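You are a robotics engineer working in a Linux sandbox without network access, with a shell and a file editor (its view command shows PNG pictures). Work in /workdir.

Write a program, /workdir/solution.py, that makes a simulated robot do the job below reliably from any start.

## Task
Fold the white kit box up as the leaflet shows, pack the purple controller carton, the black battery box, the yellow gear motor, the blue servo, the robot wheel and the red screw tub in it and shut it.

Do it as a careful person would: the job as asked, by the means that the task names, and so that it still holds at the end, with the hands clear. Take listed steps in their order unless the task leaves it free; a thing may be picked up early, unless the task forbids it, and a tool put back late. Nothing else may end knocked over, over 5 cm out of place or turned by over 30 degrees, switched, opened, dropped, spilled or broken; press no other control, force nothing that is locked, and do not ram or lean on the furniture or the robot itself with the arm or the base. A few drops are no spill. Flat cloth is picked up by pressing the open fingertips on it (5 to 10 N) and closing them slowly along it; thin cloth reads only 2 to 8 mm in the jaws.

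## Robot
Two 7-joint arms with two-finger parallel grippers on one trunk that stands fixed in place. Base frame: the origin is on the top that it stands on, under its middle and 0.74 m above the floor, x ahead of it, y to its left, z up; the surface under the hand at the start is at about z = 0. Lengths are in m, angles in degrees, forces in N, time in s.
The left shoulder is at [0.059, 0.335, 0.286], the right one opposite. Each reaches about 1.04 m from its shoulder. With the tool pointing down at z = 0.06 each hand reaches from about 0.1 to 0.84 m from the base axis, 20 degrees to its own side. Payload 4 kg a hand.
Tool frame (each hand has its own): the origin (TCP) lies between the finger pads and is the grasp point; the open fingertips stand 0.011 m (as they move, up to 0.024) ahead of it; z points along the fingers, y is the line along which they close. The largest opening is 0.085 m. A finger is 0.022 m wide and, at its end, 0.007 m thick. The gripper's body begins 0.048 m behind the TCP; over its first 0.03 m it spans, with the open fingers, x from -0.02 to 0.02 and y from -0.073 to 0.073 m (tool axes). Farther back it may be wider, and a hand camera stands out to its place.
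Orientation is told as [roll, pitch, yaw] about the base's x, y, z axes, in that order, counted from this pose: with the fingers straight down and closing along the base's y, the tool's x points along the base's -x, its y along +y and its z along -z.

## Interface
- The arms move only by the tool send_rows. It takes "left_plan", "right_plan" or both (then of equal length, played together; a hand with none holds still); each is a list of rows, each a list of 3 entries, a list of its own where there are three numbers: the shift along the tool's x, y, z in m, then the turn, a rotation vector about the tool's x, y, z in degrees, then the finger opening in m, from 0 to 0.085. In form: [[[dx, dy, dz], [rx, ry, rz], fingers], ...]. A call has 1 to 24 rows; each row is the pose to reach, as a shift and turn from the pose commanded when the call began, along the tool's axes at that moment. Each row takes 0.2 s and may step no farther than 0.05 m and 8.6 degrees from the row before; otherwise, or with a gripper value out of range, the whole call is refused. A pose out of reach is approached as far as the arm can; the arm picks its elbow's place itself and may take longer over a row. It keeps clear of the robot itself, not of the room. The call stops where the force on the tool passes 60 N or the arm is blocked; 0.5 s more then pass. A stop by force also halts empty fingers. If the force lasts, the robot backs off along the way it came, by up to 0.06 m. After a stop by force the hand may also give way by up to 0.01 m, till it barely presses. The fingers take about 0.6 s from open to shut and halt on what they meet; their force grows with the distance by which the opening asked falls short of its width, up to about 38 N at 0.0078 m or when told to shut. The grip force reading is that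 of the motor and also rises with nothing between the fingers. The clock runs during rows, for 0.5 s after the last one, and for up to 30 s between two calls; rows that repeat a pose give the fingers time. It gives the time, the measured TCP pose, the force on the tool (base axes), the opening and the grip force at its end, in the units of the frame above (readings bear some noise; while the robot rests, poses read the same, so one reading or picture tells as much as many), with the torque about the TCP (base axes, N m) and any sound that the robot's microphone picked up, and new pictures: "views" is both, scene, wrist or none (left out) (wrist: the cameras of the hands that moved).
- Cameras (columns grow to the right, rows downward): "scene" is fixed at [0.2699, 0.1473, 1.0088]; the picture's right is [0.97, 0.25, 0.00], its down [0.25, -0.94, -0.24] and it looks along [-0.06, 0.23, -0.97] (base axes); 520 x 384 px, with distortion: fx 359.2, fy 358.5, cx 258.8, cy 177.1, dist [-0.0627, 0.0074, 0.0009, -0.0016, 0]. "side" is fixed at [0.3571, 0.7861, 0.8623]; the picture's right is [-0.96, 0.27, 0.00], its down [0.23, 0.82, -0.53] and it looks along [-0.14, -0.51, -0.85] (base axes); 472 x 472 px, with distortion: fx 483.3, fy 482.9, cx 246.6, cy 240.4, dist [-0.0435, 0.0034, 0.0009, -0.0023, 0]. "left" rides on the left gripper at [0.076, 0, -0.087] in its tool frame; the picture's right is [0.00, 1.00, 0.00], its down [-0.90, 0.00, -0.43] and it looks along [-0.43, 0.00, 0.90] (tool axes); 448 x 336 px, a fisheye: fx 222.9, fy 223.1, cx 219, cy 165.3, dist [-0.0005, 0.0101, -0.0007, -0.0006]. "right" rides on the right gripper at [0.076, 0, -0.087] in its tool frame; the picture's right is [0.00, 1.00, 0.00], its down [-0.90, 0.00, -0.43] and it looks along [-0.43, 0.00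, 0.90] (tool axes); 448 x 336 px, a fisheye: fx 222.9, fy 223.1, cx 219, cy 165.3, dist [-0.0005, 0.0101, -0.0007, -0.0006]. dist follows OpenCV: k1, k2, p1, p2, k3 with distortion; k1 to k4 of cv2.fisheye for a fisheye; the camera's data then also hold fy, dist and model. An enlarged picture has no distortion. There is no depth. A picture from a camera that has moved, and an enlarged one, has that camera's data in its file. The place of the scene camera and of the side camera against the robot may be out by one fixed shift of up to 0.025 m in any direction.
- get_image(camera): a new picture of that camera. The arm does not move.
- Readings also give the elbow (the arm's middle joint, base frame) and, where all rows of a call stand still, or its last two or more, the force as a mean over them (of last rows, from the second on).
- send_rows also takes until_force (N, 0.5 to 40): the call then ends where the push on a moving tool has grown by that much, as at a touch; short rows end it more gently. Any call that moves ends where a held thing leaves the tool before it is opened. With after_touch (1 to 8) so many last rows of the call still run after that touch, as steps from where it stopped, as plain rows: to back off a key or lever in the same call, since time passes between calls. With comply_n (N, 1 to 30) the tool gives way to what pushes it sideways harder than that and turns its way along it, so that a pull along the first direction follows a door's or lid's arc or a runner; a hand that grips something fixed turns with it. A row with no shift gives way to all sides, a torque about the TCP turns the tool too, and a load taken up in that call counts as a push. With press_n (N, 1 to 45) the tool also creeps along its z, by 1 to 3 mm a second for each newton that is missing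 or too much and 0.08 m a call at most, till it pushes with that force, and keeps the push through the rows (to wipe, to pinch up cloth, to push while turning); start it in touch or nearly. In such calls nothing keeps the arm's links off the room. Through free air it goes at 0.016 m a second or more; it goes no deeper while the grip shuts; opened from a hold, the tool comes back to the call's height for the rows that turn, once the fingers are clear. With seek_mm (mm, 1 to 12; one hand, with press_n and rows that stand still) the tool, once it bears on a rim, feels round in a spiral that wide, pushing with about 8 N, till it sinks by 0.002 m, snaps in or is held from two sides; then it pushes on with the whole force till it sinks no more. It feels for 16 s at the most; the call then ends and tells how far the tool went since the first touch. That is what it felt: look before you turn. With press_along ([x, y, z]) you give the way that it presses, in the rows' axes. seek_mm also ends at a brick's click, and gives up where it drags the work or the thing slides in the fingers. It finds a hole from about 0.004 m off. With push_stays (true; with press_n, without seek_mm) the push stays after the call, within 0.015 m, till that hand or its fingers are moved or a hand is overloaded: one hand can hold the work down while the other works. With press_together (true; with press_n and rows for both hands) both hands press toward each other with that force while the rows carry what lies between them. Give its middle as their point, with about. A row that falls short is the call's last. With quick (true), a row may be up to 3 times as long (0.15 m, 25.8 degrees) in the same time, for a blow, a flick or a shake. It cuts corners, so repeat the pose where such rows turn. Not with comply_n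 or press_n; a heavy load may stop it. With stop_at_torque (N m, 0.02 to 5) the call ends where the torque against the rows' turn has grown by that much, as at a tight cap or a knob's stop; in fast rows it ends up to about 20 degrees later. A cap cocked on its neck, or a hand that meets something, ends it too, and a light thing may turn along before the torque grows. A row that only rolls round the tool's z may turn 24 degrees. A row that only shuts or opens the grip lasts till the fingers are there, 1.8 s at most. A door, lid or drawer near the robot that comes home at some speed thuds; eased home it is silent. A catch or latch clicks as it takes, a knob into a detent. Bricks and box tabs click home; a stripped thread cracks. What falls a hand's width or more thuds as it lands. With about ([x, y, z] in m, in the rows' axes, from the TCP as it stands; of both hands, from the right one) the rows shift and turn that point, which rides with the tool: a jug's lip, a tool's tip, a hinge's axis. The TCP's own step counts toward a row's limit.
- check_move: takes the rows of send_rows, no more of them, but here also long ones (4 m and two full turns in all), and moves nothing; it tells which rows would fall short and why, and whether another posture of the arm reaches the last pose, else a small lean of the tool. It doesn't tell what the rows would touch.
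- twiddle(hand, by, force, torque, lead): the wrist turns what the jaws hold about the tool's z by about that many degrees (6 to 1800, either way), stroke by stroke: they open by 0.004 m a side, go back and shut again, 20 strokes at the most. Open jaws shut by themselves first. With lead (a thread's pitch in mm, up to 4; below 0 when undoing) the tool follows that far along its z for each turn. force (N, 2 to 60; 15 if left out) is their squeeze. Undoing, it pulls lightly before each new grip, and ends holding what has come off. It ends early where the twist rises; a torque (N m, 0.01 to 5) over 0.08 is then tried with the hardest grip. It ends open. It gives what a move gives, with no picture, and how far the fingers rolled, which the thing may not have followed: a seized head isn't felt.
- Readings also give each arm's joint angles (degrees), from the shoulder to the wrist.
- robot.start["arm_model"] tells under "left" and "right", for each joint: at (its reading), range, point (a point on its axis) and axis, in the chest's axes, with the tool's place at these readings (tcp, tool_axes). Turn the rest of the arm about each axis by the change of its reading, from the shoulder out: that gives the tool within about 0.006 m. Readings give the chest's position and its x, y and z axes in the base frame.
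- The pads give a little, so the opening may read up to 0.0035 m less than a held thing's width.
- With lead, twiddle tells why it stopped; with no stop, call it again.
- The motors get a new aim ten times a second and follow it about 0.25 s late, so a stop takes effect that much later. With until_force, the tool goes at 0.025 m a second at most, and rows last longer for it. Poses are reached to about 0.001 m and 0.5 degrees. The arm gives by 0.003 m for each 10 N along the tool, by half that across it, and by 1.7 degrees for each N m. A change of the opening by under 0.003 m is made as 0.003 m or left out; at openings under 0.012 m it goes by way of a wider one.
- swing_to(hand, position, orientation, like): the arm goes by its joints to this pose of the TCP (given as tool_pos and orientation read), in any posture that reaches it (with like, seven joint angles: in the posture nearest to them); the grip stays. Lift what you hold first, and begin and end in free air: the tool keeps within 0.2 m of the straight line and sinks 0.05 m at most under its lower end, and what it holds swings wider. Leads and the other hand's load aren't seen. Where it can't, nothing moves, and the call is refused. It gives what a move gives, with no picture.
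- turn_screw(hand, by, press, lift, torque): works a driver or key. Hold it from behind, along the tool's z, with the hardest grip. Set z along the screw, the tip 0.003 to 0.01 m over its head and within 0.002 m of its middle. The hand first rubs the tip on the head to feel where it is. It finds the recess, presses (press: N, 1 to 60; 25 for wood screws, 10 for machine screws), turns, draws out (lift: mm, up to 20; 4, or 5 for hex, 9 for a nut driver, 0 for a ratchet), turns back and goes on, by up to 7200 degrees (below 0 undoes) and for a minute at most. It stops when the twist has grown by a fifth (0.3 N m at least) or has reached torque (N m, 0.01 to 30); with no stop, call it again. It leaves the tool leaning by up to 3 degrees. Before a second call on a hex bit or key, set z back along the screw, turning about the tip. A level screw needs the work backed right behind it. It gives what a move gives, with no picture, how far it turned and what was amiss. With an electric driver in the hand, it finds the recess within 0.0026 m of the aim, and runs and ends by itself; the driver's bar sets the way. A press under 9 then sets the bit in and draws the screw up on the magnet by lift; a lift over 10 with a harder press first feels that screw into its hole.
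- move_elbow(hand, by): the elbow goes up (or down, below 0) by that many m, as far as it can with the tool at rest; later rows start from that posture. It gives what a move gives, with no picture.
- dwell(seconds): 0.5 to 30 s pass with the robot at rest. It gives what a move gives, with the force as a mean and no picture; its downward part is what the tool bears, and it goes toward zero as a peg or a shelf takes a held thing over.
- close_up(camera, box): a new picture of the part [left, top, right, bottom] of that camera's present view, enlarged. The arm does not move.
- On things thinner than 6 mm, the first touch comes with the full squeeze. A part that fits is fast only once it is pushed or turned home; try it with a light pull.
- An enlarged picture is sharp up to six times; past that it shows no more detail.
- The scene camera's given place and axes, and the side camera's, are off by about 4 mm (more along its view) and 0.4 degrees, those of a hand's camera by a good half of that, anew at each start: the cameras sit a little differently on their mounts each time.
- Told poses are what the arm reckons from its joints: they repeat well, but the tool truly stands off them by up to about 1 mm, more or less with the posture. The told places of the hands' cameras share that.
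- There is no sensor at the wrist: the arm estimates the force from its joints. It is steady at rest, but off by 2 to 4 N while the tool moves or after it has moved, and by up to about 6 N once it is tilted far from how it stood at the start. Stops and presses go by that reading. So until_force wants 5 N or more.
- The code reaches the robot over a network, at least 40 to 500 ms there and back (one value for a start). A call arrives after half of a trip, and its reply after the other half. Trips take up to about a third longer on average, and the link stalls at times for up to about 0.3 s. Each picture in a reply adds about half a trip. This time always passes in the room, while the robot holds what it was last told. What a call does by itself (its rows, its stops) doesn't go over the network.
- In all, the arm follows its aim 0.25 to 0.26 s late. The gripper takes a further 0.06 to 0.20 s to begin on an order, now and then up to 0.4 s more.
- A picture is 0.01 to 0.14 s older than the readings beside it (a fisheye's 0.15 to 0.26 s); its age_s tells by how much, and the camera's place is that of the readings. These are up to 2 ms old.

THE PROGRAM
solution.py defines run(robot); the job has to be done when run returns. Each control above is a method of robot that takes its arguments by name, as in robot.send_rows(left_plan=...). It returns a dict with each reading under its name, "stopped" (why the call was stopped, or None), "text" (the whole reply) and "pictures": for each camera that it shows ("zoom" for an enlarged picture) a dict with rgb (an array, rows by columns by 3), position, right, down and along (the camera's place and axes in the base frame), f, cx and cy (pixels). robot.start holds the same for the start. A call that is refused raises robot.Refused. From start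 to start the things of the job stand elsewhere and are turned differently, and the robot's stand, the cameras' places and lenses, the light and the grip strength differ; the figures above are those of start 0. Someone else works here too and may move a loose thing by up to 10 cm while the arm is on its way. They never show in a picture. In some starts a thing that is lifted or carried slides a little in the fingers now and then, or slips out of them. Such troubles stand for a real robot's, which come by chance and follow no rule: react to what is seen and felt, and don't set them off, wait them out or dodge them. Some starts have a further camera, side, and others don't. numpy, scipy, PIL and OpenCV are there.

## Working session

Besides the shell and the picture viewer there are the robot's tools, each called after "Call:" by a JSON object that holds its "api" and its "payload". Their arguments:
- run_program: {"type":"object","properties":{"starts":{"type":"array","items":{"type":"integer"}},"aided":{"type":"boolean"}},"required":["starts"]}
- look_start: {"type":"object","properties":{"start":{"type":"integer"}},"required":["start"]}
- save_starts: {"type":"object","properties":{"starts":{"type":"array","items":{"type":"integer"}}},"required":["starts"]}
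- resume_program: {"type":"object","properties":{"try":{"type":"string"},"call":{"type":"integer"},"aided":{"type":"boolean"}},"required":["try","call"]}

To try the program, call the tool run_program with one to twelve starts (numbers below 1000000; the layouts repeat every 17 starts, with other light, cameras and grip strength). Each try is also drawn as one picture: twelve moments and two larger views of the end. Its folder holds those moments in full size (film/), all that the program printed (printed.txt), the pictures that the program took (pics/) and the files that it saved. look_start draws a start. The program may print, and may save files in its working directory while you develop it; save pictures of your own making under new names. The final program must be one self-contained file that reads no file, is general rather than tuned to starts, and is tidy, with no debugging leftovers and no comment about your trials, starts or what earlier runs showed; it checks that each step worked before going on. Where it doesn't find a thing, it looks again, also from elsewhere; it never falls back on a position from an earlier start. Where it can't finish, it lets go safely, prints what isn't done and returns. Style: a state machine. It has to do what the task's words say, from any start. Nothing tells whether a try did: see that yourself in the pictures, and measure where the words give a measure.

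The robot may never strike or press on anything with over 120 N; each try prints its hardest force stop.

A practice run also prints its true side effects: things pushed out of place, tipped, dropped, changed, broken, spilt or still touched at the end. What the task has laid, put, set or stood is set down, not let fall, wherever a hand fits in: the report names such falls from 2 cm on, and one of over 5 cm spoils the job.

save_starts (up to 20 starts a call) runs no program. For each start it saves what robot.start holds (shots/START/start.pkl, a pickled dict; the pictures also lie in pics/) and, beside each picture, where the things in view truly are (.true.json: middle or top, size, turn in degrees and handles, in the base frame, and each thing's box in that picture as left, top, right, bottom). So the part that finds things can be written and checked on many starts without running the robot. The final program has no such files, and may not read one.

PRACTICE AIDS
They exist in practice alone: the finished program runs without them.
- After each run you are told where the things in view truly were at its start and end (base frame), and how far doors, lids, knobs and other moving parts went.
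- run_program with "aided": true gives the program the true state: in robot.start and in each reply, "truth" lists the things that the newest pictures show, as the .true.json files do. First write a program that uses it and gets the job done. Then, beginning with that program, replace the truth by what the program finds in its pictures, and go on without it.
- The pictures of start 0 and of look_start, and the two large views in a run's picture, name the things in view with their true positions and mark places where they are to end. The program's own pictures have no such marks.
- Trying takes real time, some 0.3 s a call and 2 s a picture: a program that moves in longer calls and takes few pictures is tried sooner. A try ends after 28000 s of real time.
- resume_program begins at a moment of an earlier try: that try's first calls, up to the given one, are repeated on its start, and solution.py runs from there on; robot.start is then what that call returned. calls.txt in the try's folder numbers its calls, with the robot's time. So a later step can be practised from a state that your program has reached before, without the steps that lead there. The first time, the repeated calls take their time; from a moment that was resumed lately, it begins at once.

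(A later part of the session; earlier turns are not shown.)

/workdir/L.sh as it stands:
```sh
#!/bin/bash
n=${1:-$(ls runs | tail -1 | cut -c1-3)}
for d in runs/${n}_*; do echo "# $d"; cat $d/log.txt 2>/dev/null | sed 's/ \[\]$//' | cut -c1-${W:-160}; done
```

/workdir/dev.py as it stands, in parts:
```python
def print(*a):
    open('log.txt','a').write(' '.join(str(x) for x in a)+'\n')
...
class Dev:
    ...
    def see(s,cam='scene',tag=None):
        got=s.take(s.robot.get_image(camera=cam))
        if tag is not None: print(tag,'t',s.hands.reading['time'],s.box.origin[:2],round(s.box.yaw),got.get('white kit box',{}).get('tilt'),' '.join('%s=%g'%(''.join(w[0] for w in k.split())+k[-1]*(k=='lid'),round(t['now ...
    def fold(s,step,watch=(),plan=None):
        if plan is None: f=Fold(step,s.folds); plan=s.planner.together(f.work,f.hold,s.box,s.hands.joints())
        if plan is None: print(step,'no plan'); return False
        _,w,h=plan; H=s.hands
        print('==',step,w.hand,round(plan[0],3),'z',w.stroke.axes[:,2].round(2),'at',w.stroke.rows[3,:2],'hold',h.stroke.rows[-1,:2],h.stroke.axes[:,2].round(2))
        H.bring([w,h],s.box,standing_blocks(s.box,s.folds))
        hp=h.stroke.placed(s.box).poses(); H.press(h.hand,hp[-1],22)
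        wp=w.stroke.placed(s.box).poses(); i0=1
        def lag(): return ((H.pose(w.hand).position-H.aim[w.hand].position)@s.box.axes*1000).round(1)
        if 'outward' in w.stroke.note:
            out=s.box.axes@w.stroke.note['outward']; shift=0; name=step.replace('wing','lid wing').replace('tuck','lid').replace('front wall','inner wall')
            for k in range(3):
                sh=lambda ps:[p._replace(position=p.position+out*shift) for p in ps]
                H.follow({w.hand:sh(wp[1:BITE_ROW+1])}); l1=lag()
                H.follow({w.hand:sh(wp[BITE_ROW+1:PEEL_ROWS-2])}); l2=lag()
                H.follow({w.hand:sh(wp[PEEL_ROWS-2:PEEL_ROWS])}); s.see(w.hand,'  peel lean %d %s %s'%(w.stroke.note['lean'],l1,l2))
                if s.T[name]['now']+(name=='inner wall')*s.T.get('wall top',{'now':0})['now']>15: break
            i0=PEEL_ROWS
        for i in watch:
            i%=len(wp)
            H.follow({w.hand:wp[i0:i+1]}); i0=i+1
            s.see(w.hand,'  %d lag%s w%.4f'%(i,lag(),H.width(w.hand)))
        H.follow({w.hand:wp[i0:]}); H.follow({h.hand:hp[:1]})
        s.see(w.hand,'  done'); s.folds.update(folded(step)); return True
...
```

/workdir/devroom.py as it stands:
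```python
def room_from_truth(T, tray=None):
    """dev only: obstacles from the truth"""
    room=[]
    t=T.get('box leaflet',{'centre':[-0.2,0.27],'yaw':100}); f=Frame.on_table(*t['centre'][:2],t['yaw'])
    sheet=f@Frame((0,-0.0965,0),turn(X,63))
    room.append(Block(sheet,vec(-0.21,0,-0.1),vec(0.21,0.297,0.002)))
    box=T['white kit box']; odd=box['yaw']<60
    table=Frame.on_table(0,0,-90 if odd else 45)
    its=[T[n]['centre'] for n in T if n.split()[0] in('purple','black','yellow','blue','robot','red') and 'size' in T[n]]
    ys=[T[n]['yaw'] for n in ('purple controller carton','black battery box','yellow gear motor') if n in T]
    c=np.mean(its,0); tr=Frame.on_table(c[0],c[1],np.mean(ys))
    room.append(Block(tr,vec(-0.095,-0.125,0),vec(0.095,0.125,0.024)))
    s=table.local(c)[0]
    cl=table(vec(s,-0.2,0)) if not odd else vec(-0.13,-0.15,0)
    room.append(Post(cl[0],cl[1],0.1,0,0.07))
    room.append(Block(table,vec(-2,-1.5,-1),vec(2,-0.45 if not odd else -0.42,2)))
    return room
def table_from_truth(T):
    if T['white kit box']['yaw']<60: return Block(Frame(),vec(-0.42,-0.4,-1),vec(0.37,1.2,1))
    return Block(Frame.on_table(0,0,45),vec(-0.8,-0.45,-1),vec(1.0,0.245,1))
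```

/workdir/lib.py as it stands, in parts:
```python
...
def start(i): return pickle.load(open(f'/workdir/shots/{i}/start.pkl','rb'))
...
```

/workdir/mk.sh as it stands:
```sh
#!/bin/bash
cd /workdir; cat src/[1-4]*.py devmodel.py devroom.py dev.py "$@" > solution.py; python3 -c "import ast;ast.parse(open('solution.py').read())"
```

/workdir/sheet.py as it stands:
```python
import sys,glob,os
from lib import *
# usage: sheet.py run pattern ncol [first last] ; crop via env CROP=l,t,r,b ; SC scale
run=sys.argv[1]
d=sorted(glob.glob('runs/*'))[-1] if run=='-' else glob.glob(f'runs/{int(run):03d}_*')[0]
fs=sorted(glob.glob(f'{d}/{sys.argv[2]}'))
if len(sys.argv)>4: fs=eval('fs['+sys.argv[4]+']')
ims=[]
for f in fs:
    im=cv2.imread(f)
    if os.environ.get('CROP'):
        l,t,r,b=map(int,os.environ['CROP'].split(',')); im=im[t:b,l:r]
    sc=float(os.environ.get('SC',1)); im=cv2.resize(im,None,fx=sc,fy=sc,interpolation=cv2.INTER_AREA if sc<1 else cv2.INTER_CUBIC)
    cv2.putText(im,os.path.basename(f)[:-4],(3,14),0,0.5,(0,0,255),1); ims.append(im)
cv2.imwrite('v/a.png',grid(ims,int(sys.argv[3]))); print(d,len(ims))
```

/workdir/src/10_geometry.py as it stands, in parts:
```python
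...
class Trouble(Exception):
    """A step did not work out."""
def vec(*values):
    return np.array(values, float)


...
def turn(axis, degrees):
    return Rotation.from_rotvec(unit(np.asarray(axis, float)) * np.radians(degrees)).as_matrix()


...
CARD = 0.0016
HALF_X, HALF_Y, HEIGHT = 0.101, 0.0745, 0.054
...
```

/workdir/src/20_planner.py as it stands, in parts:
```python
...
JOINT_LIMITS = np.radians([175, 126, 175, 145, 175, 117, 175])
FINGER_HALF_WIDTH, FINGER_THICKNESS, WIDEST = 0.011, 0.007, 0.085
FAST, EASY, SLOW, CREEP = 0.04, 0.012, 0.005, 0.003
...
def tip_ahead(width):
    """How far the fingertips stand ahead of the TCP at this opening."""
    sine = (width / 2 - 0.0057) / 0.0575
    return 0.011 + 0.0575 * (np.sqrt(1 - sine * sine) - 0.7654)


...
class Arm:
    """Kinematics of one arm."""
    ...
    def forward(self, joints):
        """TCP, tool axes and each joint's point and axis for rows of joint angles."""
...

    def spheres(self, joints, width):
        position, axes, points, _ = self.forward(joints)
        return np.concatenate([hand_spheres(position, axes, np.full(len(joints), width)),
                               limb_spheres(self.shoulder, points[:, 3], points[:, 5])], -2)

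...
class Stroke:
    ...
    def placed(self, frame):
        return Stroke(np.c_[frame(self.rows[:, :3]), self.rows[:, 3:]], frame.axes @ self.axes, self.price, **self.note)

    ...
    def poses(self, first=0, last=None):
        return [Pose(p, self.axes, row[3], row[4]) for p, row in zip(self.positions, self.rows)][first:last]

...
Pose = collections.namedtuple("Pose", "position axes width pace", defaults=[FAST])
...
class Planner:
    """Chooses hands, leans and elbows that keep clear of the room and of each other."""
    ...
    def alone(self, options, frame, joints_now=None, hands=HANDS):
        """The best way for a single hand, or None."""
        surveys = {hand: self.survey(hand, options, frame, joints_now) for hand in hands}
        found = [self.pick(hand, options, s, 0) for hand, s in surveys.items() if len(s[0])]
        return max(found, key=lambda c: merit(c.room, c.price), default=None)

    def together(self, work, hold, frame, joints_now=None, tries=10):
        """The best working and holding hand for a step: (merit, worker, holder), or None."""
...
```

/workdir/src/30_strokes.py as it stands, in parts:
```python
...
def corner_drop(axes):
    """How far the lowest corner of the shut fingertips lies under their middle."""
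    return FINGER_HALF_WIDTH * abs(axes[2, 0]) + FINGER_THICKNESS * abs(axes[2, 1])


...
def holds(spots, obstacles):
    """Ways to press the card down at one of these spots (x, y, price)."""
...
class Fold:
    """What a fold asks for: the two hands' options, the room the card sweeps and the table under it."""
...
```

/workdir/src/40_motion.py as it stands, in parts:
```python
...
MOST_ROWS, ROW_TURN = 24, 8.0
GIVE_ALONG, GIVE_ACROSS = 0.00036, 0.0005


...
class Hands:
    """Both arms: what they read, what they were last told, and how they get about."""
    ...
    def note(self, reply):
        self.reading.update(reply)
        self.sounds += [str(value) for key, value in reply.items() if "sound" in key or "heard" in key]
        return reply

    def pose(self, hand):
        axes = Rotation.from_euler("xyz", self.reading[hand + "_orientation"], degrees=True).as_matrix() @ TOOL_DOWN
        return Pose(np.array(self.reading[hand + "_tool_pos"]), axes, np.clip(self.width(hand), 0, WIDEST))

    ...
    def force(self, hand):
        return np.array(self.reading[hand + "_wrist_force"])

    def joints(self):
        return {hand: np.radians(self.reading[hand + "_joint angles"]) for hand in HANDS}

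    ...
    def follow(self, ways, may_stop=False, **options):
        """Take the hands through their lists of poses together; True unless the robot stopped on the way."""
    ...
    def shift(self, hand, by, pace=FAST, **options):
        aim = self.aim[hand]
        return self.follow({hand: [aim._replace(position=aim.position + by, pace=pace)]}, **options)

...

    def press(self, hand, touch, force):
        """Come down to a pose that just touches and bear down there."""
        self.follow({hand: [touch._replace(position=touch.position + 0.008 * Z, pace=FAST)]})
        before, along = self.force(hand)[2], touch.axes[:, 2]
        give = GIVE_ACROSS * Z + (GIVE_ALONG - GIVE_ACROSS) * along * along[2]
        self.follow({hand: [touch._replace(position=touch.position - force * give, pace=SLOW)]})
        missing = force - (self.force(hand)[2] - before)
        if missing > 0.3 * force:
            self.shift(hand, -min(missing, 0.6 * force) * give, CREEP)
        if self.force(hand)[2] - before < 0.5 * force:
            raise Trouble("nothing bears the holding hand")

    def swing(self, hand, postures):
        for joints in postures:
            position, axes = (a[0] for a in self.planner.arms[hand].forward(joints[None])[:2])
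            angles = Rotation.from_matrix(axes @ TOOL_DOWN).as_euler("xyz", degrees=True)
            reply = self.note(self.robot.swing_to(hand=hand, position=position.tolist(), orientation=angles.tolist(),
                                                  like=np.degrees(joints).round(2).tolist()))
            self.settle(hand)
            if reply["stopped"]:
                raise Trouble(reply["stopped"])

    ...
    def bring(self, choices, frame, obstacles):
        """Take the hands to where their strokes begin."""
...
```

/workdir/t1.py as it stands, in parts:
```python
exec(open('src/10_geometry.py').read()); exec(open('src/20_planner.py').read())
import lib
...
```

```bash
cd /workdir && cat > e12.py <<'E'
def run(robot):
    d=Dev(robot); H=d.hands
    f=Fold('right side',{}); f.hold=holds([(-0.05,0,0)],[]); f.hold.prices=np.array([np.abs(k.axes-turn(Y,0)@k.axes).sum()+abs(k.axes[2,2]+1) for k in f.hold.strokes])
    f.work.prices=np.array([0.001*abs(k.note['lean'])+abs(k.rows[0,1]) for k in f.work.strokes])
    _,w,h=d.planner.together(f.work,f.hold,d.box,H.joints()); H.bring([w,h],d.box,[])
    print(w.hand,h.hand,h.stroke.axes.round(2).tolist(),w.stroke.axes[:,2])
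    A=h.stroke.axes
    for lean,ax,F,wd in [(0,X,20,0),(0,X,8,0),(0,X,35,0),(0,X,20,0.06),(15,X,20,0),(-30,X,20,0),(-30,Y,20,0),(-15,Y,20,0),(-30,Y,8,0),(-30,Y,35,0),(-30,X,35,0)]:
        a=d.box.axes@turn(ax,lean)@A; tip=d.box(vec(-0.05,0,CARD+corner_drop(a))); touch=Pose(tip-a[:,2]*tip_ahead(wd),a,wd,SLOW)
        H.follow({h.hand:[touch._replace(position=touch.position+0.02*Z,pace=FAST)]}); f0=H.force(h.hand)
        H.press(h.hand,touch,F); f1=H.force(h.hand)-f0; z=H.pose(h.hand).position[2]-touch.position[2]
        d.see(w.hand); b0=d.box
        wp=w.stroke.placed(d.box).poses(); H.follow({w.hand:wp[1:3]})
        H.follow({w.hand:[wp[3]._replace(position=wp[3].position-0.003*d.box.axes[:,0])]})
        lag=lambda:((H.pose(w.hand).position-H.aim[w.hand].position)@d.box.axes*1000).round(1)[0]
        l1=lag(); H.note(robot.dwell(seconds=2)); l2=lag(); d.see(w.hand)
        print(lean,'XY'[int(ax[1])],F,wd,'F',f1.round(1),'sink %.1f'%(z*1000),'lag',l1,l2,'moved',((d.box.origin-b0.origin)@b0.axes*1000).round()[:2],round(d.box.yaw-b0.yaw))
        H.follow({w.hand:[wp[2],wp[1]]}); H.shift(h.hand,0.03*Z); d.see(w.hand)
E
./mk.sh e12.py
```

```text
(no output)
```

Call:
{"api": "run_program", "payload": {"starts": [2], "aided": true}}

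```text
start 2: the program crashed; ended at 52 s after 44 calls; force stops 0; side effects: kit box is still touched; picture: runs/023_start2/film.png
truly, at the start (base frame, m): white kit box middle [0.327, 0.381, 0.001], turned 117.0 degrees; purple controller carton middle [0.62, 0.603, 0.013], turned -132.0 degrees; white kit box inside top [0.326, 0.381, 0.002], turned 117.0 degrees; black battery box middle [0.561, 0.539, 0.013], turned -135.0 degrees; yellow gear motor middle [0.564, 0.655, 0.014], turned -131.0 degrees; blue servo middle [0.506, 0.589, 0.012], turned -134.0 degrees; robot wheel middle [0.508, 0.706, 0.013], turned -130.0 degrees; red screw tub middle [0.449, 0.642, 0.014], turned -133.0 degrees; goods tray middle [0.535, 0.623, 0.005], turned -133.0 degrees; box leaflet middle [0.534, 0.149, 0.133], turned -132.0 degrees; white kit box right front ear middle [0.359, 0.541, 0.001], turned to -0.0 degrees (shut 90.0, open 0.0); white kit box inner wall middle [0.468, 0.454, 0.001], turned to -0.0 degrees (shut 90.0, open 0.0); white kit box wall top middle [0.443, 0.441, 0.001], turned to -0.0 degrees (shut 90.0, open 0.0); white kit box front wall middle [0.417, 0.428, 0.001], turned to -0.0 degrees (shut 90.0, open 0.0); white kit box left back ear middle [0.297, 0.222, 0.001], turned to 0.0 degrees (shut 90.0, open 0.0); white kit box left lid wing middle [0.202, 0.183, 0.001], turned to 0.0 degrees (shut 90.0, open 0.0)
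truly, at the end (base frame, m): white kit box middle [0.338, 0.385, 0.001], turned 117.0 degrees; purple controller carton middle [0.62, 0.603, 0.013], turned -132.0 degrees; white kit box inside top [0.337, 0.385, 0.002], turned 117.0 degrees; black battery box middle [0.561, 0.539, 0.013], turned -135.0 degrees; yellow gear motor middle [0.564, 0.655, 0.014], turned -131.0 degrees; blue servo middle [0.506, 0.589, 0.012], turned -134.0 degrees; robot wheel middle [0.508, 0.706, 0.013], turned -130.0 degrees; red screw tub middle [0.449, 0.642, 0.014], turned -133.0 degrees; white kit box right side middle [0.279, 0.499, 0.001], turned to 0.1 degrees (shut 90.0, open 0.0); white kit box left side middle [0.397, 0.272, 0.001], turned to 0.2 degrees (shut 90.0, open 0.0); white kit box right back ear middle [0.19, 0.452, 0.001], turned to 0.2 degrees (shut 90.0, open 0.0); white kit box left back ear middle [0.308, 0.226, 0.001], turned to 0.2 degrees (shut 90.0, open 0.0); white kit box back wall middle [0.249, 0.339, 0.001], turned to 0.0 degrees (shut 90.0, open 0.0); white kit box right front ear middle [0.37, 0.545, 0.001], turned to 0.1 degrees (shut 90.0, open 0.0); white kit box front wall middle [0.428, 0.432, 0.001], turned to 0.0 degrees (shut 90.0, open 0.0); white kit box left front ear middle [0.487, 0.319, 0.001], turned to 0.0 degrees (shut 90.0, open 0.0)
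truly, parts that move: white kit box right front ear turns from 90 (shut) to 0 (open) degrees: -0 at the start, -0 to 0.1 on the way, 0.1 at the end; white kit box inner wall turns from 90 (shut) to 0 (open) degrees: -0 at the start, -0 to -0 on the way, -0 at the end; white kit box wall top turns from 90 (shut) to 0 (open) degrees: -0 at the start, -0 to -0 on the way, -0 at the end; white kit box front wall turns from 90 (shut) to 0 (open) degrees: -0 at the start, -0 to 0.1 on the way, 0 at the end; white kit box left back ear turns from 90 (shut) to 0 (open) degrees: 0 at the start, 0 to 0.2 on the way, 0.2 at the end; white kit box left lid wing turns from 90 (shut) to 0 (open) degrees: 0 at the start, 0 to 0 on the way, 0 at the end; white kit box right side turns from 90 (shut) to 0 (open) degrees: 0 at the start, 0 to 0.1 on the way, 0.1 at the end; white kit box right back ear turns from 90 (shut) to 0 (open) degrees: 0 at the start, 0 to 0.2 on the way, 0.2 at the end
Traceback (most recent call last):
  File "solution.py", line 1092, in run
    H.press(h.hand,touch,F); f1=H.force(h.hand)-f0; z=H.pose(h.hand).position[2]-touch.position[2]
    ~~~~~~~^^^^^^^^^^^^^^^^
  File "solution.py", line 948, in press
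    raise Trouble("nothing bears the holding hand")
<run_path>.Trouble: nothing bears the holding hand
```

```bash
cd /workdir && W=300 ./L.sh
```

```text
# runs/023_start2
left right [[0.71, 0.68, 0.18], [0.71, -0.68, -0.18], [0.0, 0.26, -0.97]] [ 0.  0. -1.]
0 X 20 0 F [-2.4 -4.5 12.7] sink -1.7 lag 4.5 4.3 moved [-3. -1.] 0
0 X 8 0 F [-0.2 -2.1  3.4] sink -1.1 lag 2.5 2.3 moved [-5. -1.] 0
0 X 35 0 F [-4.7 -8.2 22.7] sink -2.3 lag 5.2 5.0 moved [-2. -2.] 0
```

```bash
cd /workdir && cat > e12.py <<'E'
import pickle
def run(robot):
    d=Dev(robot); H=d.hands; D=[]
    for hand in ('right','left'):
      for spot,want in (((-0.05,-0.04,0),0),((0.06,0.05,0),30),((-0.06,0.2,0),15)):
        o=holds([spot],[]); o.prices=np.array([0.001*abs(np.degrees(np.arccos(-k.axes[2,2]))-want) for k in o.strokes])
        c=d.planner.alone(o,d.box,H.joints(),(hand,))
        if c is None: continue
        H.bring([c],d.box,[]); ps=c.stroke.placed(d.box).poses(); t=ps[-1]
        for off in ((0,0,8),(0,0,2),(0,0,-4),(0,0,-10),(2,0,-10),(0,2,-10),(-2,0,-10),(0,-2,-10),(0,0,-4),(0,0,8)):
            H.follow({hand:[t._replace(position=t.position+np.array(off)/1000,pace=EASY)]*2})
            D.append(dict(hand=hand,off=off,j=H.joints()[hand],aim=tuple(H.aim[hand]),pose=tuple(H.pose(hand)),F=H.force(hand),T=H.reading[hand+'_ft_torque']))
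        H.follow({hand:ps[:1]}); d.see(hand,'x')
    pickle.dump(D,open('comp.pkl','wb'))
E
./mk.sh e12.py
```

```text
(no output)
```

Call:
{"api": "run_program", "payload": {"starts": [2], "aided": true}}

```text
start 2: the program ran to its end; ended at 102 s after 86 calls; force stops 0; side effects: none; picture: runs/024_start2/film.png
truly, at the start (base frame, m): white kit box middle [0.327, 0.381, 0.001], turned 117.0 degrees; purple controller carton middle [0.62, 0.603, 0.013], turned -132.0 degrees; white kit box inside top [0.326, 0.381, 0.002], turned 117.0 degrees; black battery box middle [0.561, 0.539, 0.013], turned -135.0 degrees; yellow gear motor middle [0.564, 0.655, 0.014], turned -131.0 degrees; blue servo middle [0.506, 0.589, 0.012], turned -134.0 degrees; robot wheel middle [0.508, 0.706, 0.013], turned -130.0 degrees; red screw tub middle [0.449, 0.642, 0.014], turned -133.0 degrees; goods tray middle [0.535, 0.623, 0.005], turned -133.0 degrees; box leaflet middle [0.534, 0.149, 0.133], turned -132.0 degrees; white kit box right front ear middle [0.359, 0.541, 0.001], turned to -0.0 degrees (shut 90.0, open 0.0); white kit box inner wall middle [0.468, 0.454, 0.001], turned to -0.0 degrees (shut 90.0, open 0.0); white kit box wall top middle [0.443, 0.441, 0.001], turned to -0.0 degrees (shut 90.0, open 0.0); white kit box front wall middle [0.417, 0.428, 0.001], turned to -0.0 degrees (shut 90.0, open 0.0); white kit box left back ear middle [0.297, 0.222, 0.001], turned to 0.0 degrees (shut 90.0, open 0.0); white kit box left lid wing middle [0.202, 0.183, 0.001], turned to 0.0 degrees (shut 90.0, open 0.0)
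truly, at the end (base frame, m): white kit box middle [0.329, 0.384, 0.001], turned 117.0 degrees; purple controller carton middle [0.62, 0.603, 0.013], turned -132.0 degrees; white kit box inside top [0.328, 0.383, 0.002], turned 117.0 degrees; black battery box middle [0.561, 0.539, 0.013], turned -135.0 degrees; yellow gear motor middle [0.564, 0.655, 0.014], turned -131.0 degrees; blue servo middle [0.506, 0.589, 0.012], turned -134.0 degrees; robot wheel middle [0.508, 0.706, 0.013], turned -130.0 degrees; red screw tub middle [0.449, 0.642, 0.014], turned -133.0 degrees; white kit box left lid wing middle [0.203, 0.186, 0.001], turned to 0.3 degrees (shut 90.0, open 0.0); white kit box left back ear middle [0.298, 0.225, 0.001], turned to 0.1 degrees (shut 90.0, open 0.0); white kit box lid middle [0.152, 0.293, 0.001], turned to 0.1 degrees (shut 90.0, open 0.0); white kit box back wall middle [0.239, 0.338, 0.001], turned to -0.1 degrees (shut 90.0, open 0.0); white kit box lid flap middle [0.069, 0.25, 0.001], turned to 0.1 degrees (shut 90.0, open 0.0); white kit box left side middle [0.387, 0.271, 0.001], turned to 0.0 degrees (shut 90.0, open 0.0); white kit box right lid wing middle [0.095, 0.396, 0.001], turned to 0.1 degrees (shut 90.0, open 0.0); white kit box right back ear middle [0.181, 0.451, 0.001], turned to 0.1 degrees (shut 90.0, open 0.0)
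truly, parts that move: white kit box right front ear turns from 90 (shut) to 0 (open) degrees: -0 at the start, -0 to -0 on the way, 0 at the end; white kit box inner wall turns from 90 (shut) to 0 (open) degrees: -0 at the start, -0 to -0 on the way, -0 at the end; white kit box wall top turns from 90 (shut) to 0 (open) degrees: -0 at the start, -0 to -0 on the way, -0 at the end; white kit box front wall turns from 90 (shut) to 0 (open) degrees: -0 at the start, -0 to -0 on the way, 0 at the end; white kit box left back ear turns from 90 (shut) to 0 (open) degrees: 0 at the start, 0 to 0.1 on the way, 0.1 at the end; white kit box left lid wing turns from 90 (shut) to 0 (open) degrees: 0 at the start, 0 to 0.3 on the way, 0.3 at the end; white kit box left side turns from 90 (shut) to 0 (open) degrees: 0 at the start, 0 to 0 on the way, 0 at the end; white kit box left front ear turns from 90 (shut) to 0 (open) degrees: -0 at the start, -0 to -0 on the way, 0 at the end
```

```bash
cd /workdir && cat > ld.py <<'E'
import glob,sys,time
for f in sorted(glob.glob('/workdir/src/[1234]*.py'))+['/workdir/devroom.py']: exec(open(f).read())
import lib,pickle
E
cat > t5.py <<'E'
exec(open('ld.py').read())
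D=pickle.load(open(sorted(glob.glob('runs/*/comp.pkl'))[-1],'rb')); pl=Planner(lib.start(2))
A=[];B=[];rows=[]
for i,e in enumerate(D):
    e0=D[i//10*10]
    tcp,tool,pts,piv=(a[0] for a in pl.arms[e['hand']].forward(e['j'][None]))
    J=np.r_[np.cross(piv,tcp-pts).T,piv.T]
    W=np.r_[e['F']-e0['F'],np.array(e['T'])-e0['T']]
    lag=e['pose'][0]-e['aim'][0]; rot=Rotation.from_matrix(e['pose'][1]@e['aim'][1].T).as_rotvec()
    rows.append((e,J,W,lag,rot))
    if e['off'][2]<=-4: A.append((J*(J.T@W))[:3]); B.append(lag)
c=optimize.nnls(np.concatenate(A),np.concatenate(B))[0]; print('K',1/(c+1e-9))
for e,J,W,lag,rot in rows:
    if e['off'] in((0,0,2),(0,0,-10),(2,0,-10),(0,2,-10)): print(e['hand'][0],e['off'],W[:3].round(1),(lag*1000).round(1),((J*c)@J.T@W*1000)[:3].round(1),np.degrees(rot).round(1))
E
python3 t5.py; ./L.sh | cut -c1-60
```

```text
K [6.5231e+02 4.3007e+02 1.0000e+09 1.0000e+09 3.1034e+02 2.1172e+02 1.9543e-02]
r (0, 0, 2) [-0.3  0.6 -0.4] [0.1 0.4 0.6] [-0.4 -0.5 -0.7] [ 0.2 -0.2  0.1]
r (0, 0, -10) [-1.6 -3.2  8.7] [0.6 1.3 8.3] [1.  2.2 9.3] [ 0.5 -0.3  0.1]
r (2, 0, -10) [-3.  -3.3  9.1] [-0.7  2.   8.2] [-0.2  2.7  9.5] [ 0.5 -0.2  0.2]
r (0, 2, -10) [-0.2 -3.8  9.9] [1.5 0.7 8.3] [ 2.7  2.1 10.8] [ 0.4 -0.3  0.1]
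r (0, 0, 2) [-0.7 -1.7 -1.8] [0.1 0.3 0.1] [-0.9 -1.3 -2.8] [ 0.3  0.1 -0.2]
r (0, 0, -10) [-1.4 -4.9  9.1] [0.6 1.4 9.4] [-0.   2.1  9.7] [ 0.7  0.1 -0.2]
r (2, 0, -10) [-2.9 -4.7  9.6] [-1.3  1.5  9.3] [-1.8  2.3 10.1] [ 0.7  0.2 -0.1]
r (0, 2, -10) [-1.1 -5.2  9. ] [1.1 1.  9.2] [0.9 2.6 9.9] [ 0.7  0.  -0.2]
r (0, 0, 2) [-0.3 -0.9  0.3] [-0.3 -0.7  0.3] [-0.6 -0.2  0.3] [ 0.1 -0.1 -0. ]
r (0, 0, -10) [-0.1 -4.7 12.8] [0.1 0.1 8.2] [-0.1  1.3  8.4] [ 0.2 -0.1  0.1]
r (2, 0, -10) [-2.5 -5.4 13.6] [-1.8  0.2  8.2] [-2.   0.9  8.6] [0.2 0.2 0.1]
r (0, 2, -10) [-0.6 -5.5 13.1] [ 0.4 -0.8  8.2] [-0.1  0.8  8.1] [0.1 0.1 0.1]
l (0, 0, 2) [-2.   0.1 -1.3] [ 0.5  0.5 -0. ] [-0.9 -0.  -0.5] [-0.3 -0.   0.1]
l (0, 0, -10) [-5.5  0.6 22.1] [0.8 0.4 9.4] [1.3 0.1 4.6] [-0.3 -0.   0.1]
l (2, 0, -10) [-6.9  1.3 23.2] [-1.1  0.4  9.4] [0.6 0.2 4.5] [-0.3  0.1  0.1]
l (0, 2, -10) [-5.1 -3.4 22.5] [ 0.8 -1.5  9.5] [ 1.4 -0.7  4.7] [-0.4 -0.1 -0. ]
l (0, 0, 2) [-1.   1.4 -0.2] [-0.5 -0.2  0.5] [-0.   0.4 -0.1] [-0.   0.2  0.1]
l (0, 0, -10) [-1.4 -0.3 18.4] [-0.5 -0.2  6.9] [-1.4 -0.7  4.4] [-0.2  0.4  0.1]
l (2, 0, -10) [-4.5 -0.3 20.3] [-2.4 -0.2  6.7] [-3.1 -1.1  5.1] [-0.3  0.8  0.1]
l (0, 2, -10) [-1.5 -4.  20.6] [-0.4 -2.1  6.7] [-2.1 -2.   5.1] [-0.5  0.7  0.1]
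l (0, 0, 2) [-0.6  1.7  0.4] [ 0.8 -0.1 -0.3] [-0.3  0.3  0.1] [0.3 0.  0.1]
l (0, 0, -10) [ 1.7 -0.2 22.8] [ 0.7 -0.2  6.9] [-1.8  0.3  3.9] [0.3 0.3 0.1]
l (2, 0, -10) [-1.  -2.5 22.4] [-1.3 -0.2  6.8] [-2.7  0.1  4.1] [0.3 0.5 0.1]
l (0, 2, -10) [ 0.8 -6.  22.6] [ 0.7 -2.1  6.9] [-1.5 -0.8  3.8] [0.  0.4 0.1]
# runs/024_start2
x t 17.6 [0.328 0.382] 117 0 
x t 33.4 [0.329 0.383] 117 0 
x t 50.7 [0.329 0.384] 117 0 
x t 67.5 [0.329 0.384] 117 0 
x t 83.0 [0.329 0.384] 117 0 
x t 102.0 [0.329 0.384] 117 0 
```

```bash
cd /workdir && cat > t5.py <<'E'
exec(open('ld.py').read())
D=pickle.load(open(sorted(glob.glob('runs/*/comp.pkl'))[-1],'rb')); pl=Planner(lib.start(2))
rows=[]
for i,e in enumerate(D):
    g=D[i//10*10:i//10*10+10]; F0=np.mean([g[k]['F'] for k in (0,1,9)],0); l0=np.mean([g[k]['pose'][0]-g[k]['aim'][0] for k in (0,1,9)],0)
    tcp,tool,pts,piv=(a[0] for a in pl.arms[e['hand']].forward(e['j'][None]))
    J=np.cross(piv,tcp-pts).T; Jt=np.cross(piv,tcp+0.024*tool[:,2]-pts).T
    if e['off'][2]<=-4: rows.append((e,J,Jt,e['F']-F0,e['pose'][0]-e['aim'][0]-l0))
def C(p,J,Jt):
    c=np.abs(p[:7]); return (J*c)@Jt.T+abs(p[7])*0.1*np.eye(3)
def res(p): return np.r_[np.concatenate([np.linalg.solve(C(p,J,Jt),lag)-F for e,J,Jt,F,lag in rows]),np.diff(np.log(np.abs(p[:4])))*1.5,np.diff(np.log(np.abs(p[4:7])))*1.5]
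r=optimize.least_squares(res,np.r_[np.full(7,0.0015),0.0005],x_scale=0.001); p=np.abs(r.x); print('K',(1/p[:7]).round(),p[7]*0.1,np.sqrt(np.mean(r.fun**2)))
for e,J,Jt,F,lag in rows:
    if e['off'] in((0,0,-10),): print(e['hand'][0],F.round(1),np.linalg.solve(C(p,J,Jt),lag).round(1),(C(p,J,Jt)@Z*1000).round(2))
E
python3 t5.py
```

```text
K [8.9400e+02 8.1800e+02 1.3330e+03 1.0860e+03 1.4403e+08 1.4404e+08 1.4409e+08] 0.0002733720627352803 0.9443284402730835
r [-1.  -3.3  8.8] [-1.5 -3.3  8.7] [0.16 0.35 1.1 ]
r [-1. -4. 10.] [-0.9 -4.4 10.3] [0.12 0.37 1.11]
r [-0.3 -4.3 13. ] [-0.7 -4.9 13.5] [0.07 0.28 0.73]
l [-4.5  0.3 23.2] [-4.6 -0.4 24.3] [0.16 0.01 0.41]
l [-0.9 -1.3 18.7] [-1.2  0.6 19.6] [0.03 0.01 0.34]
l [ 1.8 -0.3 22.6] [ 1.4 -0.2 22.3] [-0.02  0.01  0.32]
```

```bash
cd /workdir && python3 - <<'E'
s=open('src/20_planner.py').read()
s=s.replace('''    def spheres(self, joints, width):
        position''','''    def give(self, joints):
        """How far the tool yields for each newton (3 by 3) in this posture."""
        tcp, _, points, pivots = (a[0] for a in self.forward(joints[None]))
        levers = np.cross(pivots, tcp - points).T
        return (levers * JOINT_GIVE) @ levers.T + TOOL_GIVE * np.eye(3)

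    def spheres(self, joints, width):
        position''',1)
s=s.replace("FINGER_HALF_WIDTH, FINGER","JOINT_GIVE, TOOL_GIVE = vec(1.1, 1.2, 0.75, 0.9, 0, 0, 0) / 1000, 0.00027\nFINGER_HALF_WIDTH, FINGER",1)
open('src/20_planner.py','w').write(s)
s=open('src/40_motion.py').read()
s=s.replace("GIVE_ALONG, GIVE_ACROSS = 0.00036, 0.0005\n","")
i=s.index('    def press('); j=s.index('    def swing(')
s=s[:i]+'''    def give(self, hand):
        return self.planner.arms[hand].give(self.joints()[hand])

    def push(self, hand):
        """The force that the hand puts on things, from how far it stays behind its aim."""
        return np.linalg.solve(self.give(hand), self.aim[hand].position - self.pose(hand).position)

    def press(self, hand, touch, force):
        """Come down to a pose that just touches and bear straight down there."""
        sink = -force * self.give(hand) @ Z
        self.follow({hand: [touch._replace(position=touch.position + 0.008 * Z, pace=FAST),
                            touch._replace(pace=SLOW), touch._replace(position=touch.position + sink, pace=0.008)]})
        if -self.push(hand)[2] < 0.5 * force:
            raise Trouble("nothing bears the holding hand")

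    def unload(self, hand, touch, then):
        """Take the pressure off the way it was put on, and go on to another pose."""
        self.follow({hand: [touch._replace(pace=EASY), then]})

'''+s[j:]
open('src/40_motion.py','w').write(s)
s=open('dev.py').read()
s=s.replace("H.follow({h.hand:hp[:1]})","H.unload(h.hand,hp[-1],hp[0])").replace("H.press(h.hand,hp[-1],22)","H.press(h.hand,hp[-1],24); print('  hold',H.push(h.hand).round(1),H.force(h.hand))")
open('dev.py','w').write(s)
E
cat > e13.py <<'E'
def run(robot):
    d=Dev(robot,4); H=d.hands; h='right'; p=H.pose(h); d.see(h,'start')
    H.aim[h]=p._replace(width=0); H.aim['left']=H.aim['left']._replace(width=0)
    out=-X; ahead=Y; corner=out*(HALF_X-CARD/2)+ahead*0.0722; box=d.box
    def go(pad,lead,up,w,pace=EASY):
        tip=box(corner+out*(pad+w/2)+ahead*(lead+0.011)+Z*up); H.follow({h:[Pose(tip-p.axes[:,2]*tip_ahead(w),p.axes,w,pace)]})
        d.see(h,'%s F%s'%((pad,lead,up,w),(H.push(h)@box.axes).round(1)))
    for r in [(0.049, -0.006, 0.026, 0.0),(0.032, 0.015, 0.026, 0.0),(0.018, 0.021, 0.026, 0.007),(0.005, 0.028, 0.026, 0.014),(-0.002, 0.03, 0.026, 0.022), (-0.008, 0.033, 0.026, 0.03),(-0.016, 0.028, 0.026, 0.042), (-0.024, 0.022, 0.026, 0.054),(-0.036, 0.002, 0.026, 0.054)]: go(*r)
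E
./mk.sh e13.py
```

```text
(no output)
```

Call:
{"api": "resume_program", "payload": {"try": "runs/018_start4", "call": 36, "aided": true}}

```text
start 4: the program ran to its end; ended at 92 s after 20 calls; force stops 0; side effects: kit box is still touched; kit box left back ear is still touched; picture: runs/025_start4/film.png
truly, at the start (base frame, m): white kit box middle [0.298, 0.37, 0.001], turned 110.0 degrees; purple controller carton middle [0.62, 0.601, 0.013], turned -140.0 degrees; white kit box inside top [0.297, 0.369, 0.002], turned 110.0 degrees; black battery box middle [0.551, 0.546, 0.013], turned -143.0 degrees; yellow gear motor middle [0.572, 0.66, 0.014], turned -139.0 degrees; blue servo middle [0.505, 0.604, 0.012], turned -142.0 degrees; robot wheel middle [0.524, 0.72, 0.013], turned -138.0 degrees; red screw tub middle [0.456, 0.665, 0.014], turned -141.0 degrees; box leaflet middle [0.499, 0.135, 0.133], turned -122.0 degrees; white kit box right side middle [0.255, 0.49, 0.001], turned to 0.0 degrees (shut 90.0, open 0.0); white kit box left side middle [0.34, 0.25, 0.001], turned to 0.0 degrees (shut 90.0, open 0.0); white kit box right back ear middle [0.16, 0.456, 0.001], turned to 0.0 degrees (shut 90.0, open 0.0); white kit box left back ear middle [0.245, 0.216, 0.001], turned to 0.0 degrees (shut 90.0, open 0.0); white kit box right front ear middle [0.351, 0.524, 0.001], turned to -0.0 degrees (shut 90.0, open 0.0); white kit box left front ear middle [0.436, 0.284, 0.001], turned to -0.0 degrees (shut 90.0, open 0.0); white kit box left lid wing middle [0.147, 0.191, 0.001], turned to 0.0 degrees (shut 90.0, open 0.0)
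truly, at the end (base frame, m): white kit box middle [0.3, 0.371, 0.001], turned 109.0 degrees; purple controller carton middle [0.62, 0.601, 0.013], turned -140.0 degrees; white kit box inside top [0.299, 0.371, 0.002], turned 109.0 degrees; black battery box middle [0.551, 0.546, 0.013], turned -143.0 degrees; yellow gear motor middle [0.572, 0.66, 0.014], turned -139.0 degrees; blue servo middle [0.505, 0.604, 0.012], turned -142.0 degrees; robot wheel middle [0.524, 0.72, 0.013], turned -138.0 degrees; red screw tub middle [0.456, 0.665, 0.014], turned -141.0 degrees; white kit box left back ear middle [0.253, 0.278, 0.027], turned to 86.8 degrees (shut 90.0, open 0.0); white kit box front wall middle [0.395, 0.404, 0.001], turned to 0.0 degrees (shut 90.0, open 0.0); white kit box wall top middle [0.423, 0.413, 0.001], turned to 0.0 degrees (shut 90.0, open 0.0); white kit box right side middle [0.266, 0.469, 0.027], turned to 84.8 degrees (shut 90.0, open 0.0); white kit box left side middle [0.332, 0.275, 0.028], turned to 90.1 degrees (shut 90.0, open 0.0); white kit box right front ear middle [0.352, 0.516, 0.026], turned to -35.8 degrees (shut 90.0, open 0.0); white kit box back wall middle [0.204, 0.338, 0.001], turned to 0.0 degrees (shut 90.0, open 0.0); white kit box inner wall middle [0.45, 0.422, 0.001], turned to -0.0 degrees (shut 90.0, open 0.0)
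truly, parts that move: white kit box right side turns from 90 (shut) to 0 (open) degrees: 0 at the start, 0 to 164.8 on the way, 84.8 at the end; white kit box left side turns from 90 (shut) to 0 (open) degrees: 0 at the start, 0 to 161.8 on the way, 90.1 at the end; white kit box right back ear turns from 90 (shut) to 0 (open) degrees: 0 at the start, -80.4 to 0.1 on the way, -39 at the end; white kit box left back ear turns from 90 (shut) to 0 (open) degrees: 0 at the start, -65.5 to 87.1 on the way, 86.8 at the end; white kit box right front ear turns from 90 (shut) to 0 (open) degrees: -0 at the start, -74 to -0 on the way, -35.8 at the end; white kit box left front ear turns from 90 (shut) to 0 (open) degrees: -0 at the start, -65.6 to -0 on the way, -34.3 at the end; white kit box left lid wing turns from 90 (shut) to 0 (open) degrees: 0 at the start, 0 to 0 on the way, 0 at the end; white kit box back wall turns from 90 (shut) to 0 (open) degrees: -0 at the start, -0 to 0.3 on the way, 0 at the end
```

```bash
cd /workdir && W=300 ./L.sh; python3 sheet.py - 'pics/*right.png' 4 '-9:-1'
```

```text
# runs/025_start4
start t 73.4 [0.299 0.371] 109 0 rs=85 rfe=-36 lbe=-37 ls=84 lfe=-34
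(0.049, -0.006, 0.026, 0.0) F[ 0.3 -1.1 -0.1] t 77.5 [0.299 0.371] 109 0 lbe=-37 rs=85 ls=84 rfe=-36
(0.032, 0.015, 0.026, 0.0) F[ 1.9 -1.  -0.5] t 79.9 [0.299 0.371] 109 0 lbe=-22 rs=85 rfe=-36 ls=84
(0.018, 0.021, 0.026, 0.007) F[ 1.1 -0.4 -0.4] t 81.8 [0.3   0.371] 109 0 lbe=-2 rs=85 rfe=-36 ls=88
(0.005, 0.028, 0.026, 0.014) F[ 2.4 -1.3 -1.3] t 83.5 [0.3   0.371] 109 0 lbe=14 rs=85 rfe=-36 ls=92
(-0.002, 0.03, 0.026, 0.022) F[ 1.1 -0.3 -0.3] t 85.3 [0.3   0.371] 109 0 lbe=24 rs=85 rfe=-36 ls=92
(-0.008, 0.033, 0.026, 0.03) F[ 1.6 -0.8 -1.2] t 87.0 [0.3   0.371] 109 0 lbe=30 rs=85 rfe=-36 ls=91
(-0.016, 0.028, 0.026, 0.042) F[ 0.8 -1.1 -1. ] t 88.8 [0.3   0.371] 109 0 lbe=43 rs=85 rfe=-36 ls=91
(-0.024, 0.022, 0.026, 0.054) F[ 1.  -0.3 -0.5] t 90.5 [0.3   0.371] 109 0 lbe=55 rs=85 rfe=-36 ls=91
(-0.036, 0.002, 0.026, 0.054) F[ 2.4 -1.3 -0.6] t 92.0 [0.3   0.371] 109 0 lbe=87 rs=85 ls=90 rfe=-36
runs/025_start4 8
```

```bash
cd /workdir && cat > e14.py <<'E'
def run(robot):
    d=Dev(robot,4); H=d.hands; h='right'; p=H.pose(h); d.see(h,'start')
    H.aim[h]=p._replace(width=0); H.aim['left']=H.aim['left']._replace(width=0)
    out=-X; ahead=Y; corner=out*(HALF_X-CARD/2)+ahead*0.0722; box=d.box
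    def P(pad,lead,up,w,pace=EASY):
        tip=box(corner+out*(pad+w/2)+ahead*(lead+0.011)+Z*up); return Pose(tip-p.axes[:,2]*tip_ahead(w),p.axes,w,pace)
    for rs in [[(0.049, -0.006, 0.026, 0.0,FAST),(0.032, 0.015, 0.026, 0.0),(0.005, 0.028, 0.026, 0.014),(-0.008, 0.033, 0.026, 0.03)],[(-0.024, 0.022, 0.026, 0.054,SLOW)],[(-0.036, 0.002, 0.026, 0.054,SLOW)]]:
        H.follow({h:[P(*r) for r in rs]}); d.see(h,'%s F%s'%(rs[-1],(H.push(h)@box.axes).round(1)))
E
./mk.sh e14.py
```

```text
(no output)
```

Call:
{"api": "resume_program", "payload": {"try": "runs/018_start4", "call": 36, "aided": true}}

```text
start 4: the program ran to its end; ended at 82 s after 8 calls; force stops 0; side effects: kit box is still touched; kit box left back ear is still touched; picture: runs/026_start4/film.png
truly, at the start (base frame, m): white kit box middle [0.298, 0.37, 0.001], turned 110.0 degrees; purple controller carton middle [0.62, 0.601, 0.013], turned -140.0 degrees; white kit box inside top [0.297, 0.369, 0.002], turned 110.0 degrees; black battery box middle [0.551, 0.546, 0.013], turned -143.0 degrees; yellow gear motor middle [0.572, 0.66, 0.014], turned -139.0 degrees; blue servo middle [0.505, 0.604, 0.012], turned -142.0 degrees; robot wheel middle [0.524, 0.72, 0.013], turned -138.0 degrees; red screw tub middle [0.456, 0.665, 0.014], turned -141.0 degrees; box leaflet middle [0.499, 0.135, 0.133], turned -122.0 degrees; white kit box right side middle [0.255, 0.49, 0.001], turned to 0.0 degrees (shut 90.0, open 0.0); white kit box left side middle [0.34, 0.25, 0.001], turned to 0.0 degrees (shut 90.0, open 0.0); white kit box right back ear middle [0.16, 0.456, 0.001], turned to 0.0 degrees (shut 90.0, open 0.0); white kit box left back ear middle [0.245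, 0.216, 0.001], turned to 0.0 degrees (shut 90.0, open 0.0); white kit box right front ear middle [0.351, 0.524, 0.001], turned to -0.0 degrees (shut 90.0, open 0.0); white kit box left front ear middle [0.436, 0.284, 0.001], turned to -0.0 degrees (shut 90.0, open 0.0); white kit box left lid wing middle [0.147, 0.191, 0.001], turned to 0.0 degrees (shut 90.0, open 0.0)
truly, at the end (base frame, m): white kit box middle [0.301, 0.373, 0.005], turned 109.0 degrees; purple controller carton middle [0.62, 0.601, 0.013], turned -140.0 degrees; white kit box inside top [0.3, 0.372, 0.007], turned 109.0 degrees; black battery box middle [0.551, 0.546, 0.013], turned -143.0 degrees; yellow gear motor middle [0.572, 0.66, 0.014], turned -139.0 degrees; blue servo middle [0.505, 0.604, 0.012], turned -142.0 degrees; robot wheel middle [0.524, 0.72, 0.013], turned -138.0 degrees; red screw tub middle [0.456, 0.665, 0.014], turned -141.0 degrees; white kit box left back ear middle [0.234, 0.268, 0.028], turned to 24.7 degrees (shut 90.0, open 0.0); white kit box front wall middle [0.397, 0.405, 0.001], turned to 3.7 degrees (shut 90.0, open 0.0); white kit box right side middle [0.27, 0.469, 0.032], turned to 89.2 degrees (shut 90.0, open 0.0); white kit box wall top middle [0.424, 0.414, 0.001], turned to 0.0 degrees (shut 90.0, open 0.0); white kit box right front ear middle [0.355, 0.516, 0.026], turned to -36.0 degrees (shut 90.0, open 0.0); white kit box left side middle [0.33, 0.29, 0.028], turned to 121.3 degrees (shut 90.0, open 0.0); white kit box back wall middle [0.205, 0.34, 0.006], turned to -13.4 degrees (shut 90.0, open 0.0); white kit box inner wall middle [0.451, 0.423, 0.001], turned to 0.0 degrees (shut 90.0, open 0.0)
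truly, parts that move: white kit box right side turns from 90 (shut) to 0 (open) degrees: 0 at the start, 0 to 89.2 on the way, 89.2 at the end; white kit box left side turns from 90 (shut) to 0 (open) degrees: 0 at the start, 0 to 121.3 on the way, 121.3 at the end; white kit box right back ear turns from 90 (shut) to 0 (open) degrees: 0 at the start, 0 to 0 on the way, 0 at the end; white kit box left back ear turns from 90 (shut) to 0 (open) degrees: 0 at the start, -37 to 25.3 on the way, 24.7 at the end; white kit box right front ear turns from 90 (shut) to 0 (open) degrees: -0 at the start, -36 to -0 on the way, -36 at the end; white kit box left front ear turns from 90 (shut) to 0 (open) degrees: -0 at the start, -34.3 to -0 on the way, -34.3 at the end; white kit box left lid wing turns from 90 (shut) to 0 (open) degrees: 0 at the start, 0 to 0 on the way, 0 at the end; white kit box front wall turns from 90 (shut) to 0 (open) degrees: 0 at the start, 0 to 3.7 on the way, 3.7 at the end
```

```bash
cd /workdir && W=300 ./L.sh; python3 sheet.py - 'pics/*right.png' 3 '-3:'
```

```text
# runs/026_start4
start t 73.4 [0.299 0.371] 109 0 rs=85 rfe=-36 lbe=-37 ls=84 lfe=-34
(-0.008, 0.033, 0.026, 0.03) F[ 1.1 -0.7 -0.2] t 77.7 [0.299 0.371] 109 1 lbe=24 rs=85 rfe=-36 bw=-2
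(-0.024, 0.022, 0.026, 0.054, 0.005) F[ 3.5 -9.1 -2.5] t 79.3 [0.3   0.371] 109 3 lbe=25 fw=3 rs=88 rfe=-36 bw=-10
(-0.036, 0.002, 0.026, 0.054, 0.005) F[ 2.5 -9.9 -5.5] t 81.9 [0.301 0.373] 109 4 lbe=25 fw=4 rs=89 rfe=-36 ls=121 bw=-13
runs/026_start4 3
```

```bash
cd /workdir && python3 - <<'E'
s=open('e14.py').read()
i=s.index("    for rs in")
s=s[:i]+'''    for rs in [[(0.049, -0.006, 0.028, 0.0,FAST),(0.036, 0.022, 0.028, 0.0),(0.012, 0.04, 0.028, 0.0,0.008),(-0.003, 0.04, 0.036, 0.0,0.004)],[(-0.008, 0.039, 0.038, 0.0,0.004)],[(-0.018, 0.036, 0.040, 0.0,0.004)],[(-0.03, 0.024, 0.032, 0.03,SLOW)],[(-0.036, 0.002, 0.026, 0.054,SLOW)]]:
        H.follow({h:[P(*r) for r in rs]}); d.see('scene','%s F%s'%(rs[-1],(H.push(h)@box.axes).round(1))); d.see(h,'   ')
'''
open('e14.py','w').write(s)
E
./mk.sh e14.py
```

```text
(no output)
```

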